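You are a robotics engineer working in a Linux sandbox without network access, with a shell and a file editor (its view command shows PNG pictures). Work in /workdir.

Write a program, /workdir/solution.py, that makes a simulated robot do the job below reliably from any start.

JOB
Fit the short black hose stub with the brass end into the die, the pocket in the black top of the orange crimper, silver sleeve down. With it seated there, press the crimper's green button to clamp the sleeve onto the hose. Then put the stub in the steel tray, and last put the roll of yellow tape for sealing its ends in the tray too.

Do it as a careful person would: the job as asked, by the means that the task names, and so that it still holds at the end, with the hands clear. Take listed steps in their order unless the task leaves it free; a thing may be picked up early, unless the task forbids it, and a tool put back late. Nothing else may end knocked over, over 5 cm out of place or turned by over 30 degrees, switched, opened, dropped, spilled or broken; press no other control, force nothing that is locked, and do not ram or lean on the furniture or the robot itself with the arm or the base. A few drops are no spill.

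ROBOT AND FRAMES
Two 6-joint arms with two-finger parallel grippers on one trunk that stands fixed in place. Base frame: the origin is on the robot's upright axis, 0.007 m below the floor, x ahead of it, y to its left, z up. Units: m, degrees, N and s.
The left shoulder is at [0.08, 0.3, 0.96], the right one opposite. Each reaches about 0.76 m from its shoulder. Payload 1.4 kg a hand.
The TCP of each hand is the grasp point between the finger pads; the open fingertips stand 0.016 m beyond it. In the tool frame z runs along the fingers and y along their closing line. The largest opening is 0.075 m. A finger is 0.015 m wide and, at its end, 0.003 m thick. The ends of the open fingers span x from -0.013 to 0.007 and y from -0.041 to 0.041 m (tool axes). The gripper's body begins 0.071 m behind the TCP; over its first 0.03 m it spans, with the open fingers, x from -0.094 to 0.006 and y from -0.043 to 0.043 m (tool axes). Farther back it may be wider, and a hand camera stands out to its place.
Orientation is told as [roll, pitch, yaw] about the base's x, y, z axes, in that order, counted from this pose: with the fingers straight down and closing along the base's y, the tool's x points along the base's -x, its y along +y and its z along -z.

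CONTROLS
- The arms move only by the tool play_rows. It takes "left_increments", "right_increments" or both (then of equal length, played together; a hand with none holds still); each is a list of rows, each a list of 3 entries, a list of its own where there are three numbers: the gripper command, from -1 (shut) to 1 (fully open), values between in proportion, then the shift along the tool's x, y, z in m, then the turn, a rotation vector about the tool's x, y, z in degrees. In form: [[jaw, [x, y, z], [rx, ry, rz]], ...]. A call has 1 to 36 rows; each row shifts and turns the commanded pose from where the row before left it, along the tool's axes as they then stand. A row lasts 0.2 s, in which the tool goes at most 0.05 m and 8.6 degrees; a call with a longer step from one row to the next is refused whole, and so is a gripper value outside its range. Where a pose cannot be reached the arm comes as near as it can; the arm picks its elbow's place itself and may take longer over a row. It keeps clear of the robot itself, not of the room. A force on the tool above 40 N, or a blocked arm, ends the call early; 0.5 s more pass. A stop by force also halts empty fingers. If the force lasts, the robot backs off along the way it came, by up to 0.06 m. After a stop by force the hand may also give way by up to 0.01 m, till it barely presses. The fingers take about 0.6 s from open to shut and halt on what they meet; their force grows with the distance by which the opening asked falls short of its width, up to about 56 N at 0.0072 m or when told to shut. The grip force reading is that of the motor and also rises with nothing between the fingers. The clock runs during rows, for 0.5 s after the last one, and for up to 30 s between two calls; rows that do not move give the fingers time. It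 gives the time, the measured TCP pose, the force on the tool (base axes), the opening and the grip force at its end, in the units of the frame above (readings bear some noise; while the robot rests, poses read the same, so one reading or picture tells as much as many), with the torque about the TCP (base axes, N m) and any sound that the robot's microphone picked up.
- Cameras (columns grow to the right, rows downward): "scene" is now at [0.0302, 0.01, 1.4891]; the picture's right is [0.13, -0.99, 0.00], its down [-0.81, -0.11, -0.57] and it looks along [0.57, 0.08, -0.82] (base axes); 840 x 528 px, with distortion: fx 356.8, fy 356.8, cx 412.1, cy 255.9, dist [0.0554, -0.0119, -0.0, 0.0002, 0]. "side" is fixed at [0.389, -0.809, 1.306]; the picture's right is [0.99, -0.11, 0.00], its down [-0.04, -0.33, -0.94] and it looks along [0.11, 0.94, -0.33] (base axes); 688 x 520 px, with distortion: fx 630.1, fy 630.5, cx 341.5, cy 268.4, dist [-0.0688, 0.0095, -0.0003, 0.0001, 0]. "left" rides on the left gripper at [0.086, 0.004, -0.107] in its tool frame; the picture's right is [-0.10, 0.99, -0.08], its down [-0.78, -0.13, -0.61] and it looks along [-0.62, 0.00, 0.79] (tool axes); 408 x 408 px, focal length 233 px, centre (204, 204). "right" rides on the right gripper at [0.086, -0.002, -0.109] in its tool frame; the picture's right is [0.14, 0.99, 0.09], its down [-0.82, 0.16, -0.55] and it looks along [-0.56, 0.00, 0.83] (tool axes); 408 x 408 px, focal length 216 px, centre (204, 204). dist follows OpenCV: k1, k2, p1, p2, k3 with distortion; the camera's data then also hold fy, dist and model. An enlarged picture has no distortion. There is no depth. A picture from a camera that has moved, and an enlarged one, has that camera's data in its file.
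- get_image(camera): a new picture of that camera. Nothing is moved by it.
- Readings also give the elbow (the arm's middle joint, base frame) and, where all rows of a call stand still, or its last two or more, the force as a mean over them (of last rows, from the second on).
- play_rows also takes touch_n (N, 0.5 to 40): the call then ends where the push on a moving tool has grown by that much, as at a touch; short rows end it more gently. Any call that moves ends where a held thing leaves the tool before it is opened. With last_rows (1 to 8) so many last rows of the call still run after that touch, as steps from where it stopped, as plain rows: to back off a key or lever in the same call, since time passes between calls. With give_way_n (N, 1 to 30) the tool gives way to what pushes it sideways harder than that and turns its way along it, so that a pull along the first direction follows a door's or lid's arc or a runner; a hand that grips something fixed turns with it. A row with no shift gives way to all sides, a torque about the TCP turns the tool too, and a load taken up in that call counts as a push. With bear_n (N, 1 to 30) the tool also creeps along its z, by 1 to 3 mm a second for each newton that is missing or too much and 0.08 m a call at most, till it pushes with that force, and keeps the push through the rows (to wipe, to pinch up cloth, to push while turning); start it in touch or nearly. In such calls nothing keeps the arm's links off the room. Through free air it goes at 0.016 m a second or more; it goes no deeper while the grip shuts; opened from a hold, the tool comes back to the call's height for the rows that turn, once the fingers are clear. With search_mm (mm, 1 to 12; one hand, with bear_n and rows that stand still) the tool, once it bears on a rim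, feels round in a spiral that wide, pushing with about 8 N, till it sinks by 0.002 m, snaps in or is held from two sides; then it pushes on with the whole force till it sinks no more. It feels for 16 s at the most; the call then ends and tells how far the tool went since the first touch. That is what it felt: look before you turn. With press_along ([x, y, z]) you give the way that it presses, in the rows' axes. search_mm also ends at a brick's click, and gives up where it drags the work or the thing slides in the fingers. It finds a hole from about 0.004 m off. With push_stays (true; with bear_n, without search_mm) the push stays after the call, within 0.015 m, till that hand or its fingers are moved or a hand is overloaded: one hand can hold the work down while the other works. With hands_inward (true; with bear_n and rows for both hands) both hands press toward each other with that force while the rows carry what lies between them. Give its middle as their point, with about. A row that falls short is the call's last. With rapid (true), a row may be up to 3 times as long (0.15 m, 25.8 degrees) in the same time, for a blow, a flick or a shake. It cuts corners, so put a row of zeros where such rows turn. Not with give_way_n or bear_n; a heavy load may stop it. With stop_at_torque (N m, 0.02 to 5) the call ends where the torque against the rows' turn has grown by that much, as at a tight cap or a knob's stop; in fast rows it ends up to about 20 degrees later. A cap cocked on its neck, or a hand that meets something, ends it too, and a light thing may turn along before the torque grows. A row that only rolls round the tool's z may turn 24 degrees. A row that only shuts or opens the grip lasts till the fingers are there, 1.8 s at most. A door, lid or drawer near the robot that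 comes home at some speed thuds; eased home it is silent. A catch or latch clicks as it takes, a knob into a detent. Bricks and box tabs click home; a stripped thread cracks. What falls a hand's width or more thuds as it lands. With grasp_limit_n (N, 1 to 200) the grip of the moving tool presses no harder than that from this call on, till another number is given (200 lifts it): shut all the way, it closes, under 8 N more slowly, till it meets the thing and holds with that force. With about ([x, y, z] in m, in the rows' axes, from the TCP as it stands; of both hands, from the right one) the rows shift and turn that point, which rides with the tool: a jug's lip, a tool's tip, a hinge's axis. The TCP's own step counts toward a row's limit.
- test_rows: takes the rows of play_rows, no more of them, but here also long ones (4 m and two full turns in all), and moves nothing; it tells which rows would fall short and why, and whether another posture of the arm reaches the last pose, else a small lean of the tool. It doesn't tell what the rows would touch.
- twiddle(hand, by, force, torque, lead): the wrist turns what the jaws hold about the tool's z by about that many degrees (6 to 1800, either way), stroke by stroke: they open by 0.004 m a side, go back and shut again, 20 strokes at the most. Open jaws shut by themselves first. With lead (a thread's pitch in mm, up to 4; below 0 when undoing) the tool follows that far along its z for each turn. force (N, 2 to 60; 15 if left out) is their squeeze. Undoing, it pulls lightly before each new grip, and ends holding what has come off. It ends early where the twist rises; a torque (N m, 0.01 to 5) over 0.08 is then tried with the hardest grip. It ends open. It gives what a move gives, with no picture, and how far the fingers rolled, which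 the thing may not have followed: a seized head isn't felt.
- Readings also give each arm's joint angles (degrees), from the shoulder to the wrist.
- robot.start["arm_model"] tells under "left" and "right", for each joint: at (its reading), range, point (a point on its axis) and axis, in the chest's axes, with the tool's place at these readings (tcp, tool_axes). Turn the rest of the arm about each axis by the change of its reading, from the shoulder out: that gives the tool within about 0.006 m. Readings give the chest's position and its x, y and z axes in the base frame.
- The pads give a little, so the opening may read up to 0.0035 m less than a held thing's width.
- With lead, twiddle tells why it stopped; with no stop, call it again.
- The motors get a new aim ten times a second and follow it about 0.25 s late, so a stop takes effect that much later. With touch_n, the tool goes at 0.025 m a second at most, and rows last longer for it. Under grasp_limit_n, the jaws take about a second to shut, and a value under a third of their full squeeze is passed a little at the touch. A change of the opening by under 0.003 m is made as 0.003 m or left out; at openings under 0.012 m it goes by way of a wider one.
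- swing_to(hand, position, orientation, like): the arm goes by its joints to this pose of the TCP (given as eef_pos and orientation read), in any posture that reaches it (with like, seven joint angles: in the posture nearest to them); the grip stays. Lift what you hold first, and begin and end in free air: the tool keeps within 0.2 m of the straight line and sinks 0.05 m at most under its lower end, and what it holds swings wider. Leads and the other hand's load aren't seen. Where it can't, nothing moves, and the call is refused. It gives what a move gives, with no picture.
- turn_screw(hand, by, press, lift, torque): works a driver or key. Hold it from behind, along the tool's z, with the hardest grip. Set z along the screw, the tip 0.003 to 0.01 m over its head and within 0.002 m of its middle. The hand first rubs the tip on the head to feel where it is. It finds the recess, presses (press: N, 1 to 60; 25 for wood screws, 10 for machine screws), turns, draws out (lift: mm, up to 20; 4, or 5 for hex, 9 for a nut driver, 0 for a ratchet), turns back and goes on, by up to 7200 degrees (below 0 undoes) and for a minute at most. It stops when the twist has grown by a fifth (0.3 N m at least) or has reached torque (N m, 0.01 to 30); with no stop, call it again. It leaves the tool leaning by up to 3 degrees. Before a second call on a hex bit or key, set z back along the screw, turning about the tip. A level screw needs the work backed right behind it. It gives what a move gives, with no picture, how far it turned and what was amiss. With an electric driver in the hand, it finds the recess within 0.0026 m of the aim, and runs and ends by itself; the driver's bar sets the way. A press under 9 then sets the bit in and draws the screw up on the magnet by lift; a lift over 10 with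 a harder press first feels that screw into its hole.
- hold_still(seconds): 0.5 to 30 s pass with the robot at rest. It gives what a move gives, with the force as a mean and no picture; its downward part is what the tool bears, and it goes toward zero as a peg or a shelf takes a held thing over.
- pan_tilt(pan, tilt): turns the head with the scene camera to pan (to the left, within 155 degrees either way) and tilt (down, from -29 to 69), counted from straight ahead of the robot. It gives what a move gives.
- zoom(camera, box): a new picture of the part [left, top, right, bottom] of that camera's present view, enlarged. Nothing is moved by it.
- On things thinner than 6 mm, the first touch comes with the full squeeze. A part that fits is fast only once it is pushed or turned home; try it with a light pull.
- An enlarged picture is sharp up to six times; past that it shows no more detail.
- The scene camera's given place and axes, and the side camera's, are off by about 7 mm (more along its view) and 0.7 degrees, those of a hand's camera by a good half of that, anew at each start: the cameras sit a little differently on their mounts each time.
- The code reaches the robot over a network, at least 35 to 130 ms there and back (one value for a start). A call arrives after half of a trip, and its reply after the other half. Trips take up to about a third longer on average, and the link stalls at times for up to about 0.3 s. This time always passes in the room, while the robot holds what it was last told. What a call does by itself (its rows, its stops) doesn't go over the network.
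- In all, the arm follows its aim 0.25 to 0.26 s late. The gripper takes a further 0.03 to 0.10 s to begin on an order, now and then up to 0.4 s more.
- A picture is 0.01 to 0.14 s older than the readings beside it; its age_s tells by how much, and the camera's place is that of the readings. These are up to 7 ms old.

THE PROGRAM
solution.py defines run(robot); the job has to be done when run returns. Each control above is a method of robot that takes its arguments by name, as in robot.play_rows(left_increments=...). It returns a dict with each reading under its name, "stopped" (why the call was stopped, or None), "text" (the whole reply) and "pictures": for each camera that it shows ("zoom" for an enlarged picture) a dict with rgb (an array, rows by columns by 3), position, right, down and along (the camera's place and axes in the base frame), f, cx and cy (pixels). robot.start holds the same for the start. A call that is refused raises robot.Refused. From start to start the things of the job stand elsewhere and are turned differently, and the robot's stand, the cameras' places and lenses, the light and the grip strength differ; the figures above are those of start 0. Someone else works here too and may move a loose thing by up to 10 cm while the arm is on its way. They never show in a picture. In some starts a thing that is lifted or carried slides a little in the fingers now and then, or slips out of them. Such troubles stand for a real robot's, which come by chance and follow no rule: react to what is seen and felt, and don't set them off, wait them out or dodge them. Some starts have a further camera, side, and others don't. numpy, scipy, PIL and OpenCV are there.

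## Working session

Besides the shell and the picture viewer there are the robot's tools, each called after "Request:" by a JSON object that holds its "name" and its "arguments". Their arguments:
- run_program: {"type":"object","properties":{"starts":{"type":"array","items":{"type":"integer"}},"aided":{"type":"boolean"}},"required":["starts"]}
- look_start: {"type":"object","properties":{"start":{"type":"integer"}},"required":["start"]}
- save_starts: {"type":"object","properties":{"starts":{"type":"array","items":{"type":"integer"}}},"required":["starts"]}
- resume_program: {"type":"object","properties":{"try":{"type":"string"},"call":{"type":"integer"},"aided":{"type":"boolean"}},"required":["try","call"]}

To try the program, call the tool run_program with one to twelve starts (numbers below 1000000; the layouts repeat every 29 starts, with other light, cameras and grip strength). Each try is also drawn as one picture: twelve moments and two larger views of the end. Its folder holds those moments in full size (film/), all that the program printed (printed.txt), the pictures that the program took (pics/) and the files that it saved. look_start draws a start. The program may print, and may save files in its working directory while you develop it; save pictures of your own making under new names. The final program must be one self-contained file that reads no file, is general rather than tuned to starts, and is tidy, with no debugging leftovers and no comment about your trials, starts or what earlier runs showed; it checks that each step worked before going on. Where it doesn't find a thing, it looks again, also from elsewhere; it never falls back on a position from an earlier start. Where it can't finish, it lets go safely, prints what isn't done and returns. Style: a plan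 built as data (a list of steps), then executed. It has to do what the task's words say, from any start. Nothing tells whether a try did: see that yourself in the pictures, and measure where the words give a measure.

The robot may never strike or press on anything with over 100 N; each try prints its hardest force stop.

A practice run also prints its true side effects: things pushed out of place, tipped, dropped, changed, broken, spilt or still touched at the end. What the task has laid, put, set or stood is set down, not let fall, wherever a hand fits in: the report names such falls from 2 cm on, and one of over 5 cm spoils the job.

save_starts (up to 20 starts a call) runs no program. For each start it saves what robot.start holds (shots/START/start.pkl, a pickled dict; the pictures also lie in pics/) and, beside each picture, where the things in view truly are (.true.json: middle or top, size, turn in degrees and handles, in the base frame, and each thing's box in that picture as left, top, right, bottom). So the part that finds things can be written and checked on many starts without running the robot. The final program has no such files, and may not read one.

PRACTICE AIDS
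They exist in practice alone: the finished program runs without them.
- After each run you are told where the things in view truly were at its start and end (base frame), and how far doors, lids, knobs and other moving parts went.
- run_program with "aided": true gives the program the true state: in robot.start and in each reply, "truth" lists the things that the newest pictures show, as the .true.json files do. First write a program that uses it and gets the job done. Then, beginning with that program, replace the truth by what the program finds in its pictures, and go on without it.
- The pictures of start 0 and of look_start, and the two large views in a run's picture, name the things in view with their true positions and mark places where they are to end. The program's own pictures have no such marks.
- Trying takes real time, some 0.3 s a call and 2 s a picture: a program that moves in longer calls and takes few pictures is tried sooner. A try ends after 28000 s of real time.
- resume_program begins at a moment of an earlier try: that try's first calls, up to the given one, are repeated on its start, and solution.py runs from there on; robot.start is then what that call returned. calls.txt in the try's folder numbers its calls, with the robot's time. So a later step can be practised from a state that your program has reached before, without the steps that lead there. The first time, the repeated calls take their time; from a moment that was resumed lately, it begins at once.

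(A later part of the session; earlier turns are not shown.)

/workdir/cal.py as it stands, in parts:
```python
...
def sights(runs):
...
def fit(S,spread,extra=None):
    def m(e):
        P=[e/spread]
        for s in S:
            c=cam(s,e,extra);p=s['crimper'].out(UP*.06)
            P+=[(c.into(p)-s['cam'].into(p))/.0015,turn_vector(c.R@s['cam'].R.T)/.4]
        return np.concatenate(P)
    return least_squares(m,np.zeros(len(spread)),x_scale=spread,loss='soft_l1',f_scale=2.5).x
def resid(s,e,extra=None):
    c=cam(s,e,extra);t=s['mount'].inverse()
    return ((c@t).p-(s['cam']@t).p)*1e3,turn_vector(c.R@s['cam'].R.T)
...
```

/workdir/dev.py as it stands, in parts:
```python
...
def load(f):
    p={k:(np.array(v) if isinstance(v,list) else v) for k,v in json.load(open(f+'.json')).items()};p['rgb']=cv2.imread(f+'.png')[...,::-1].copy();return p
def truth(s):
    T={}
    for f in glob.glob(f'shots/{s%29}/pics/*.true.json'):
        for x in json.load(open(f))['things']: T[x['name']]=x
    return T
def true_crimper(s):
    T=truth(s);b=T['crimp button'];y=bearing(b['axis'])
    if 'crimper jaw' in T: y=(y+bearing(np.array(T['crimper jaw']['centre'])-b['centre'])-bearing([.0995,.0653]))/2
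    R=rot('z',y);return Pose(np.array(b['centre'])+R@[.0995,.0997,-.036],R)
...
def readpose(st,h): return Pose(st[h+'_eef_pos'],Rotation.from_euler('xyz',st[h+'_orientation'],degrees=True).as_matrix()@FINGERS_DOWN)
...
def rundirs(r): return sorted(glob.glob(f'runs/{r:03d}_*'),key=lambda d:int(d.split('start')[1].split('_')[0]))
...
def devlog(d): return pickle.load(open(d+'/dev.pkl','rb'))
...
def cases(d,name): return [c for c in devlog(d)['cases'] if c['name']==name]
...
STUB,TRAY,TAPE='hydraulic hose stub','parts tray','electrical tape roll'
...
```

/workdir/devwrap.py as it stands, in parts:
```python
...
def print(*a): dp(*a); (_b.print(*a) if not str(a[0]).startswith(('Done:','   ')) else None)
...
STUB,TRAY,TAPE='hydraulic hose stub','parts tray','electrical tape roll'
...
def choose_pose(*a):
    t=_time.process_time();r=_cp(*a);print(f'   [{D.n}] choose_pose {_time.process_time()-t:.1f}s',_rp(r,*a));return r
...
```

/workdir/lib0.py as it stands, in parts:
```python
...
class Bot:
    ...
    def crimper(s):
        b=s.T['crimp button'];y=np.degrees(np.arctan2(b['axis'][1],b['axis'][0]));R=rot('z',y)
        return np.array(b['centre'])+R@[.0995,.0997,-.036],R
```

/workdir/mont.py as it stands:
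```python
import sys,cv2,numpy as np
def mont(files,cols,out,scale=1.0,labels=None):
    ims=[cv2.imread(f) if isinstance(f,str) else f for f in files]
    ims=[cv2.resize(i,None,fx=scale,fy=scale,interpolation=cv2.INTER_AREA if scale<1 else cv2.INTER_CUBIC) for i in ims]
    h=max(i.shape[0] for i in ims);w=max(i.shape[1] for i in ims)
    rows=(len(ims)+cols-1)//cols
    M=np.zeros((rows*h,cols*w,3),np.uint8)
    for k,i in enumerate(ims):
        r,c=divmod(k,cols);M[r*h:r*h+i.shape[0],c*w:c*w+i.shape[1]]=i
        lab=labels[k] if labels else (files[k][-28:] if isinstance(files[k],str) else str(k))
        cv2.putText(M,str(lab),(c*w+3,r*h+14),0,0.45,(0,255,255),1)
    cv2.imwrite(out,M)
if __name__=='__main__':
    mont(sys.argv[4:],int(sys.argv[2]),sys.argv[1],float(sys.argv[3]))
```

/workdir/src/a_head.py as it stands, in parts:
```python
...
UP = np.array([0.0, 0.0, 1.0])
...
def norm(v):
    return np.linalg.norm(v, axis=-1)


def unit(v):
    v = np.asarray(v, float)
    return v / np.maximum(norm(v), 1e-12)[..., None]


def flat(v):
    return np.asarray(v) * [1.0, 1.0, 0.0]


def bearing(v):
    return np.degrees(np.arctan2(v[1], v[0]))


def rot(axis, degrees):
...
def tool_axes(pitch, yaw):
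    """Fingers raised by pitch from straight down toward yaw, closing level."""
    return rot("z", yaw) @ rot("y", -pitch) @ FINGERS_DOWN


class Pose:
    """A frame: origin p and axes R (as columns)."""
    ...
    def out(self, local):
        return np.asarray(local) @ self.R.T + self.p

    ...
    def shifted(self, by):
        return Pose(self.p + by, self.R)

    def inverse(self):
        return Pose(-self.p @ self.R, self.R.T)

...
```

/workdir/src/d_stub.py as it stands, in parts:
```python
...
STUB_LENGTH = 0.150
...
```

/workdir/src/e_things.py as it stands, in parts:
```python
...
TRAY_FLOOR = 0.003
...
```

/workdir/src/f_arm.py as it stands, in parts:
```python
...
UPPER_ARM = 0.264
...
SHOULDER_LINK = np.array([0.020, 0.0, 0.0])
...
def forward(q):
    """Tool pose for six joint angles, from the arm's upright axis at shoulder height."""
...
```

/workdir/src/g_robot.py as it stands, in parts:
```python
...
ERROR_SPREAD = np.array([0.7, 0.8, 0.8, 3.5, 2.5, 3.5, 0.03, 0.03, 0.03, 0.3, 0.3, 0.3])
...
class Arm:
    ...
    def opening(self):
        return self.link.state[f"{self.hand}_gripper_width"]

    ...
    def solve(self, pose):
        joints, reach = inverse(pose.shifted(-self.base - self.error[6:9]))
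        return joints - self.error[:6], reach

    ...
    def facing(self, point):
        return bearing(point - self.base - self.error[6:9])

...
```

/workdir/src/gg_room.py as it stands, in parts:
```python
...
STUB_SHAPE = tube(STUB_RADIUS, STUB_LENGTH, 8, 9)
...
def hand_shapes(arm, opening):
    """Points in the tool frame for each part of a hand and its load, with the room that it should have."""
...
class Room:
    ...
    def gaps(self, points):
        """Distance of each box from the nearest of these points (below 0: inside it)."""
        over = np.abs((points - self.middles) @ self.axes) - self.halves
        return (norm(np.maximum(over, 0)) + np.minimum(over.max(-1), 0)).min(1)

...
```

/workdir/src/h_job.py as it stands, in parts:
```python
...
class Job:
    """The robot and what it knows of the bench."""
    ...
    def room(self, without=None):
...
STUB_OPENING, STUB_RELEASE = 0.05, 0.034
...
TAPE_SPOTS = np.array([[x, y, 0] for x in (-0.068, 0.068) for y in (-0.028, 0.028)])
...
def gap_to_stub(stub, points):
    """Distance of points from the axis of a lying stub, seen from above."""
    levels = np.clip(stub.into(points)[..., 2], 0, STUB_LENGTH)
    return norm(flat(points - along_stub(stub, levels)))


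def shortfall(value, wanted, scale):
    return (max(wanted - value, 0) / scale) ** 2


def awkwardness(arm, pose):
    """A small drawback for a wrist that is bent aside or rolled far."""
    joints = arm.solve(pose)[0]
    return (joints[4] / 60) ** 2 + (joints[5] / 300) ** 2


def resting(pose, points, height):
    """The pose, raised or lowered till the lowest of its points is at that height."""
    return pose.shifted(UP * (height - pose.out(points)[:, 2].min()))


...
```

```bash
cd /workdir && cat > t.py <<'EOF'
__name__='x'
exec(open('cal.py').read())
F={d.split('_')[1]:S for d,h,S in sights([15]) if h=='right'}
F['start2']+=[S for d,h,S in sights([14]) if h=='right'][0]
for d in rundirs(16):
    if d.split('_')[1] not in('start2','start13'): continue
    S=F[d.split('_')[1]];C=[c['args'] for c in cases(d,'snap')];base=C[0][5];off=C[0][2]-C[0][3]
    G=[s for s in S if s['q'][2]>60 and s['score']>.8]
    e=fit(G,ERROR_SPREAD);print(d,len(G),e[:6],'S',(e[6:9]-off)*1e3,e[9:])
    for s in sorted(S,key=lambda s:s['q'][2]):
        q=s['q'];el=90-q[1]-(q[2]-13.8)*.49;M=rot('y',el)@rot('z',-q[0]);r=resid(s,e)
        print(np.round(q).astype(int),round(s['score'],2),'true-model',-M@r[0],-rot('z',-q[0])@r[1],'S',M@(e[6:9]-off)*1e3)
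    # elbow and joints readings vs inverse
    for n,ctl,a,r in devlog(d)['log'][42:58:2]:
        if 'right_eef_pos' in r:
            q=inverse(readpose(r,'right').shifted(-base))[0];T={t['name']:t for t in r.get('truth') or []}
            P=forward(q+e[:6])
            print(q,r['right_joint angles'],T[STUB]['tilt'],'%.1f'%np.degrees(np.arccos(-P.R[2,2])),(np.array(r['right_elbow'])-base-rot('z',q[0])@(SHOULDER_LINK+rot('y',q[1])@UP*UPPER_ARM))*1e3)
EOF
python3 t.py
```

```text
runs/016_start2 11 [ 0.8  0.1  0.3  4.2 -2.  -3.8] S [16.5  3.3  1. ] [0.8 0.1 0.1]
[-6 49 33 67 19 65] 0.75 true-model [-10.1  -2.2  -2. ] [0.2 0.9 0.4] S [14.2  5.  -7.5]
[ 32  33  37  69 -32 -54] 0.95 true-model [-0.5  4.9 -3.6] [-0.5  0.7 -0. ] S [ 11.6  -6.  -10.7]
[  5  39  37  61   8 -49] 0.93 true-model [-5.3  1.1  0.4] [-0.1  0.8  0.1] S [13.5  2.  -9.9]
[-10  28  37  78  18  56] 0.96 true-model [ 0.2 -1.9 -0.2] [0.2 0.1 0.1] S [ 10.7   6.2 -11.4]
[ 39  40  43  55 -37  81] 0.86 true-model [-6.  -2.  -5.8] [-0.6  0.4  0.1] S [12.6 -7.9 -7.9]
[ 30  31  46  44 -35 -49] 0.97 true-model [ 1.1  0.8 -2.1] [-0.4  0.4 -0.1] S [ 12.3  -5.2 -10.3]
[  9  18  67  54 -23  19] 0.78 true-model [ 0.2 -3.3  1.6] [0.3 0.3 0.1] S [ 12.3   0.8 -11.4]
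[-10  35  68  16  34  45] 0.89 true-model [-0.1 -0.4 -0.6] [0.1 0.2 0. ] S [14.2  6.1 -6.8]
[ -6  -9  72  76  19 -72] 0.91 true-model [ 2.7 -0.8  0.2] [-0.1  0.1  0.1] S [  6.3   5.  -14.8]
[10  9 73 49 -7 83] 0.88 true-model [-1.6  0.8 -0.9] [-0.2  0.   0.1] S [ 11.2   0.3 -12.6]
[ 39   3  77  38 -34  78] 0.96 true-model [-3.1  1.7 -3.7] [-0.8  0.3  0.1] S [  9.1  -7.9 -11.8]
[22 27 79  4  9 68] 0.67 true-model [-2.3 -1.6 -5.4] [-0.5  0.3  0.1] S [14.6 -3.2 -7.8]
[ 29  -7  80  78 -23 -72] 0.94 true-model [ 0.7  2.  -0.1] [-0.4  0.  -0.3] S [  7.8  -5.2 -14. ]
[-14  -7  83  61  28  99] 0.97 true-model [-0.8 -0.2  0.8] [ 0.1 -0.2 -0. ] S [  7.7   7.1 -13.2]
[ 34  25  86  12 -45  53] 0.77 true-model [-2.  -1.5 -4.5] [-0.6 -0.   0.2] S [13.9 -6.4 -7. ]
[ 39  -3  86  58 -31  92] 0.91 true-model [-5.   1.4 -2.7] [-0.8 -0.   0. ] S [  8.9  -7.8 -12. ]
[  3   5  87  12 -15 -40] 0.96 true-model [0.6 0.6 0.1] [0.  0.2 0.3] S [ 11.7   2.6 -11.9]
[-12  24  88  -1  43 103] 0.94 true-model [ 1.5 -0.2 -0.6] [0.3 0.3 0. ] S [13.8  6.8 -6.8]
[-13  -6  94  59  36   4] 0.75 true-model [ 1.5 -4.  -0.5] [0.2 0.1 0.4] S [  9.1   6.8 -12.4]
[-10  12 100  11  26 -68] 0.9 true-model [-1.7  1.  -0.1] [ 0.2 -0.3 -0.2] S [13.2  6.2 -8.4]
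[ 37  -3 106  57 -43 -56] 0.79 true-model [-1.   1.7 -0.6] [-0.5  0.  -0.3] S [ 10.9  -7.2 -10.7]
[ 14  -9 115  18   3  36] 0.8 true-model [-5.  -2.6 -0.2] [-0.2 -0.4  0.2] S [ 11.7  -0.7 -12.1]
[ 38  -3 119 -11 -37  58] 0.78 true-model [-3.1 -1.  -3.3] [-0.8 -0.   0.1] S [11.8 -7.5 -9.3]
[-14  -9 123  12  27  17] 0.88 true-model [-4.  -1.3 -2.5] [ 0.4 -0.6  0. ] S [ 11.3   7.4 -10.1]
[   2    1  123  -38   14 -102] 0.72 true-model [ 0.9  1.2 -0.6] [0.1 0.  0.1] S [14.1  2.9 -8.8]
[  7  -7 126  -4  26  57] 0.65 true-model [-4.3 -1.5 -1.7] [-0.3 -0.3  0.5] S [ 13.1   1.4 -10.5]
[ 12.1  26.6  85.8 -17.5   0.3   0.3] [12.1, 26.6, 0.0, 85.8, -17.5, 89.7, 0.3] 5 80.5 [ 0.3 -0.1 -0. ]
[12.1 37.7 62.8 -5.9  0.2  0.3] [12.1, 37.8, 0.0, 62.8, -5.9, 89.7, 0.3] 5 80.7 [ 0.5 -0.1  0.3]
[12.  45.  47.8  2.1  0.3  0.2] [12.0, 45.0, 0.0, 47.8, 2.1, 89.7, 0.2] 5 80.5 [-0.1 -0.1  0.3]
[12.  50.5 36.6  7.8  0.1  0.1] [12.0, 50.5, 0.0, 36.7, 7.6, 89.8, 0.1] 5 80.5 [ 0.5 -0.5  0.2]
[11.9 54.3 28.9 11.7  0.2  0. ] [12.0, 54.2, 0.0, 29.1, 11.6, 89.9, 0.0] 4 80.5 [-0.2  0.2  0.1]
[11.9 57.4 22.6 14.8  0.2 -0.1] [12.0, 57.5, 0.0, 22.4, 15.0, 89.9, -0.1] 4 80.6 [-0.2 -0.3 -0.2]
[12.1 52.  35.6  8.8  0.1  0. ] [12.1, 52.0, 0.0, 35.4, 8.9, 89.9, 0.0] 5 79.1 [ 0.4  0.2 -0.6]
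[12.  39.2 61.6 -4.6  0.3  0.2] [12.1, 39.2, 0.0, 61.6, -4.5, 89.7, 0.2] 5 79.2 [ 0.5 -0.2  0.3]
runs/016_start13 7 [ 0.1  0.3  0.9 -4.8 -0.6 -1.2] S [-17.1   2.5  10. ] [-0.2 -0.1 -0. ]
[16 31 34 69  9 77] 0.9 true-model [-1.3 -1.4 -1.3] [-0.1  0.1 -0.4] S [-2.8  7.1 18.5]
[ 41  37  39  76 -37 -41] 0.96 true-model [ 0.8 -1.  -0.4] [ 0.2  0.3 -0.4] S [-2.  13.1 15. ]
[-10  51  42  47  42 -39] 0.93 true-model [ 1.1  2.9 -6.3] [-0.1  0.   0.1] S [-11.6  -0.5  16.3]
[ 39  39  43  55 -37  81] 0.89 true-model [-2.  -1.2 -3.1] [-0.5  0.  -0.4] S [-3.5 12.8 15. ]
[  13   11   56   78   -3 -102] 0.88 true-model [ 1.4  0.1 -0.6] [0.3 0.2 0. ] S [-0.   6.2 19. ]
[-12  29  65  78  36  63] 0.9 true-model [-0.2 -1.1 -1.9] [ 0.1 -0.3  0.2] S [-8.3 -1.1 18.2]
[ 32  -3  75  76 -32  -3] 0.77 true-model [ 0.1 -0.7  1.1] [ 0.2 -0.1 -0.1] S [ 2.7 11.2 16.4]
[20 11 77 27 -3 89] 0.88 true-model [-0.9  2.1 -0.2] [-0.4 -0.  -0.1] S [-2.8  8.2 18. ]
[-13  24  77  22  20 -26] 0.84 true-model [-3.   2.   0.9] [ 0.1 -0.5 -0.4] S [-8.4 -1.3 18.1]
[-15   2  93  77  30 -94] 0.64 true-model [ 9.9 -0.1 -8.1] [0.2 1.4 1.3] S [-3.7 -1.9 19.6]
[ 2 -6 95 58 11 20] 0.82 true-model [ 1.8 -3.5 -1.2] [0.3 0.2 0.4] S [-1.1  3.2 19.7]
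[ 41   2 108  16 -33  99] 0.75 true-model [-1.8 -0.8 -1.8] [-0.3  0.  -0.1] S [-1.8 13.2 14.9]
[-12  -2 116  -5  39 -82] 0.71 true-model [-1.9  0.5 -1.1] [ 0.  -0.6 -0.6] S [-6.2 -1.1 19. ]
[  27   -6  117   -3   -8 -103] 0.91 true-model [ 1.6 -0.7 -0.3] [0.2 0.3 0.1] S [-2.9 10.1 17.1]
[ 17   5 119  -9  -9  27] 0.91 true-model [-1.8  0.8  3.5] [ 0.1  0.6 -0.4] S [-7.4  7.5 17. ]
[-11  -6 123 -11  39 100] 0.93 true-model [ 0.6 -0.8 -1.1] [ 0.2 -0.2  0.2] S [-5.9 -0.8 19.1]
[11.8 42.1 53.8 -0.8  0.6 -0. ] [11.8, 42.1, 0.0, 53.7, -0.7, 89.5, 0.0] 11 88.5 [ 0.1 -0.4  0.2]
[11.8 48.8 40.1  6.1  0.3 -0.1] [11.8, 48.8, 0.0, 40.1, 6.1, 89.7, -0.1] 11 88.6 [0.1 0.3 0.3]
[11.8 52.7 32.1 10.   0.2 -0.1] [11.8, 52.8, 0.0, 32.0, 10.1, 89.8, -0.1] 11 88.7 [-0.1  0.  -0.1]
[11.8 57.2 22.8 14.8  0.3 -0.2] [11.8, 57.1, 0.0, 23.1, 14.7, 89.7, -0.2] 11 88.8 [-0.6  0.5 -0. ]
[11.7 56.6 26.3 13.8  0.5 -0.2] [11.8, 56.4, 0.0, 26.8, 13.6, 89.5, -0.2] 9 86.9 [-0.3  0.1  0.6]
[11.8 46.  47.4  2.7  0.9 -0. ] [11.8, 45.9, 0.0, 47.5, 2.6, 89.1, 0.0] 10 87.5 [-0.2  0.1  0.5]
[ 11.8  27.5  85.2 -16.7   0.9  -0. ] [11.8, 27.4, 0.0, 85.2, -16.7, 89.0, 0.0] 10 87.7 [ 0.3 -0.1 -0.3]
```

```bash
cd /workdir && cat > fake.py <<'EOF'
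exec(open('dev.py').read())
np.set_printoptions(precision=2,suppress=True,linewidth=170)
class FR:
    def __init__(s,st): s.start=st
def fake(s):
    job=Job(FR(pickle.load(open(f'shots/{s}/start.pkl','rb'))));T=truth(s)
    for r in(8,10):
        for d in glob.glob(f'runs/{r:03d}_start{s}'):
            for e in devlog(d)['log'][:30]:
                for t in e[3].get('truth') or []: T.setdefault(t['name'],t)
    job.crimper=true_crimper(s);b=job.bench
    job.tray=Pose([*T[TRAY]['centre'][:2],b],rot('z',T[TRAY]['yaw']));job.tape=Pose([*T[TAPE]['centre'][:2],b],np.eye(3))
    job.holder=Pose([*T[STUB]['centre'][:2],b],job.crimper.R);job.drill_press=(np.array([-.19,.585,0]),np.array([.2,.82,.15]));job.T=T
    return job
def hold(arm,pitch=80,level=.103,beyond=0.):
    ax=tool_axes(pitch,0);arm.load=Pose(UP*level-beyond*ax[:,2],ax).inverse();arm.load_shape=STUB_SHAPE;arm.link.state[arm.hand+'_gripper_width']=.017
EOF
cat > t.py <<'EOF'
exec(open('fake.py').read())
from multiprocessing import Pool
def plan(job,arm,want):
    axis = arm.load.R[:, 2]
    across = unit(np.cross(axis, UP))
    hand = Pose(arm.load.p, np.column_stack([np.cross(across, axis), across, axis])).inverse()
    lowest = np.vstack([hand_shapes(arm, arm.opening())[0][0], arm.load.out(STUB_SHAPE)])
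    def option(x, y, heading, tilt,al):
        axes = rot("z", heading) @ rot("y", 90-al) @ rot("z", tilt)
        stub = Pose([x, y, 0] - axes[:, 2] * STUB_LENGTH / 2, axes)
        pose = resting(job.tray @ stub @ hand, lowest, job.bench + TRAY_FLOOR)
        crowding = shortfall(gap_to_stub(stub, TAPE_SPOTS).max(), 0.08, 0.03)
        return pose, crowding + (tilt / 60) ** 2 + (al/15)**2+ awkwardness(arm, pose)+shortfall(arm.solve(pose)[1],want,.008)
    return choose_pose(arm, job.room(), STUB_RELEASE, option, [(-0.08, 0.08), (-0.055, 0.055), (-200, 200), (-45, 45),(0,10)])
def f(s):
    job=fake(s);a=job.right;hold(a,85,.103,.003);o=f"{s:2d} r {norm(flat(job.tray.p-a.base)):.3f} rl {norm(flat(job.tray.p-job.left.base)):.3f} rel yaw {(bearing(job.tray.R[:,0])-a.facing(job.tray.p)+90)%180-90:4.0f}"
    for want in(0,.026):
        p=plan(job,a,want)
        if p is None: o+=' | None';continue
        R=job.room();sh=hand_shapes(a,STUB_RELEASE)
        o+=f" | pitch {np.degrees(np.arccos(-p.R[2,2])):.0f} q {np.round(a.solve(p)[0][2:]).astype(int)} gaps {[int(R.gaps(p.out(x)).min()*1e3) for x,_ in sh]}"
    return o
print('\n'.join(Pool(8).map(f,range(19))))
EOF
nproc; python3 t.py
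```

```text
2
 0 r 0.612 rl 0.472 rel yaw  -51 | pitch 15 q [  42   67   -1 -105] gaps [31, 17, 40, 83, 14] | pitch 17 q [  50   61    1 -106] gaps [31, 15, 38, 81, 16]
 1 r 0.620 rl 0.405 rel yaw   20 | pitch 20 q [ 39  64  -2 110] gaps [30, 14, 30, 80, 16] | pitch 18 q [  50   60    1 -107] gaps [34, 18, 34, 80, 7]
 2 r 0.630 rl 0.573 rel yaw   -6 | pitch 18 q [39 66  5 88] gaps [31, 14, 37, 80, 7] | pitch 22 q [52 54  5 89] gaps [36, 13, 32, 76, 7]
 3 r 0.584 rl 0.443 rel yaw   62 | pitch 17 q [ 42  64  -3 -94] gaps [39, 12, 40, 79, 13] | pitch 20 q [ 51  56  -3 -94] gaps [41, 12, 37, 77, 13]
 4 r 0.621 rl 0.457 rel yaw   46 | pitch 18 q [ 40  63  -2 109] gaps [37, 13, 33, 80, 15] | pitch 21 q [ 51  55  -4 111] gaps [35, 12, 30, 78, 15]
 5 r 0.598 rl 0.471 rel yaw   48 | pitch 10 q [ 41  74   1 111] gaps [26, 17, 43, 85, 13] | pitch 14 q [ 50  64   1 106] gaps [34, 13, 36, 83, 13]
 6 r 0.668 rl 0.447 rel yaw  -65 | pitch 36 q [38 44 -7 96] gaps [42, 9, 24, 59, 12] | pitch 34 q [ 50  40   1 -87] gaps [35, 10, 28, 64, 12]
 7 r 0.540 rl 0.461 rel yaw   24 | pitch 5 q [46 78  4 99] gaps [28, 14, 44, 91, 13] | pitch 6 q [52 74  4 99] gaps [29, 15, 43, 91, 13]
 8 r 0.606 rl 0.439 rel yaw   47 | pitch 13 q [ 39  69   1 107] gaps [37, 13, 37, 83, 14] | pitch 17 q [ 53  58  -2 109] gaps [33, 16, 36, 80, 14]
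 9 r 0.686 rl 0.455 rel yaw  -45 | pitch 43 q [37 36  5 78] gaps [42, 8, 18, 51, 10] | pitch 41 q [50 34 -5 86] gaps [28, 5, 24, 59, 10]
10 r 0.633 rl 0.543 rel yaw   60 | pitch 21 q [38 62  3 96] gaps [32, 13, 29, 79, 14] | pitch 27 q [50 50  2 94] gaps [34, 12, 25, 75, 13]
11 r 0.676 rl 0.403 rel yaw  -57 | pitch 31 q [ 37  52   5 -97] gaps [34, 11, 29, 71, 13] | pitch 36 q [ 50  41   8 -98] gaps [35, 8, 27, 69, 16]
12 r 0.689 rl 0.475 rel yaw  -62 | pitch 36 q [ 38  46   5 -92] gaps [34, 8, 28, 69, 12] | pitch 45 q [ 49  30 -10  94] gaps [38, 3, 14, 49, 13]
13 r 0.660 rl 0.463 rel yaw   47 | pitch 24 q [ 37  59  -5 111] gaps [32, 12, 27, 77, 15] | pitch 26 q [ 50  49  -5 109] gaps [32, 9, 24, 76, 12]
14 r 0.607 rl 0.506 rel yaw   40 | pitch 17 q [ 38  67   1 103] gaps [42, 14, 34, 81, 14] | pitch 18 q [ 52  59  -1 109] gaps [42, 15, 32, 81, 13]
15 r 0.604 rl 0.503 rel yaw   36 | pitch 12 q [ 38  71   1 108] gaps [40, 14, 38, 85, 14] | pitch 16 q [ 52  61  -1 109] gaps [41, 14, 34, 82, 15]
16 r 0.690 rl 0.475 rel yaw  -48 | pitch 38 q [37 43 -6 88] gaps [28, 7, 27, 60, 10] | pitch 38 q [  49   39   14 -101] gaps [39, 9, 27, 65, 13]
17 r 0.574 rl 0.474 rel yaw   43 | pitch 12 q [40 73  4 96] gaps [37, 15, 41, 86, 16] | pitch 10 q [ 52  68   1 108] gaps [39, 14, 40, 85, 13]
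18 r 0.614 rl 0.377 rel yaw   31 | pitch 12 q [  38   73   -1 -111] gaps [21, 18, 43, 84, 5] | pitch 16 q [  51   62    1 -111] gaps [23, 17, 39, 81, 5]
```

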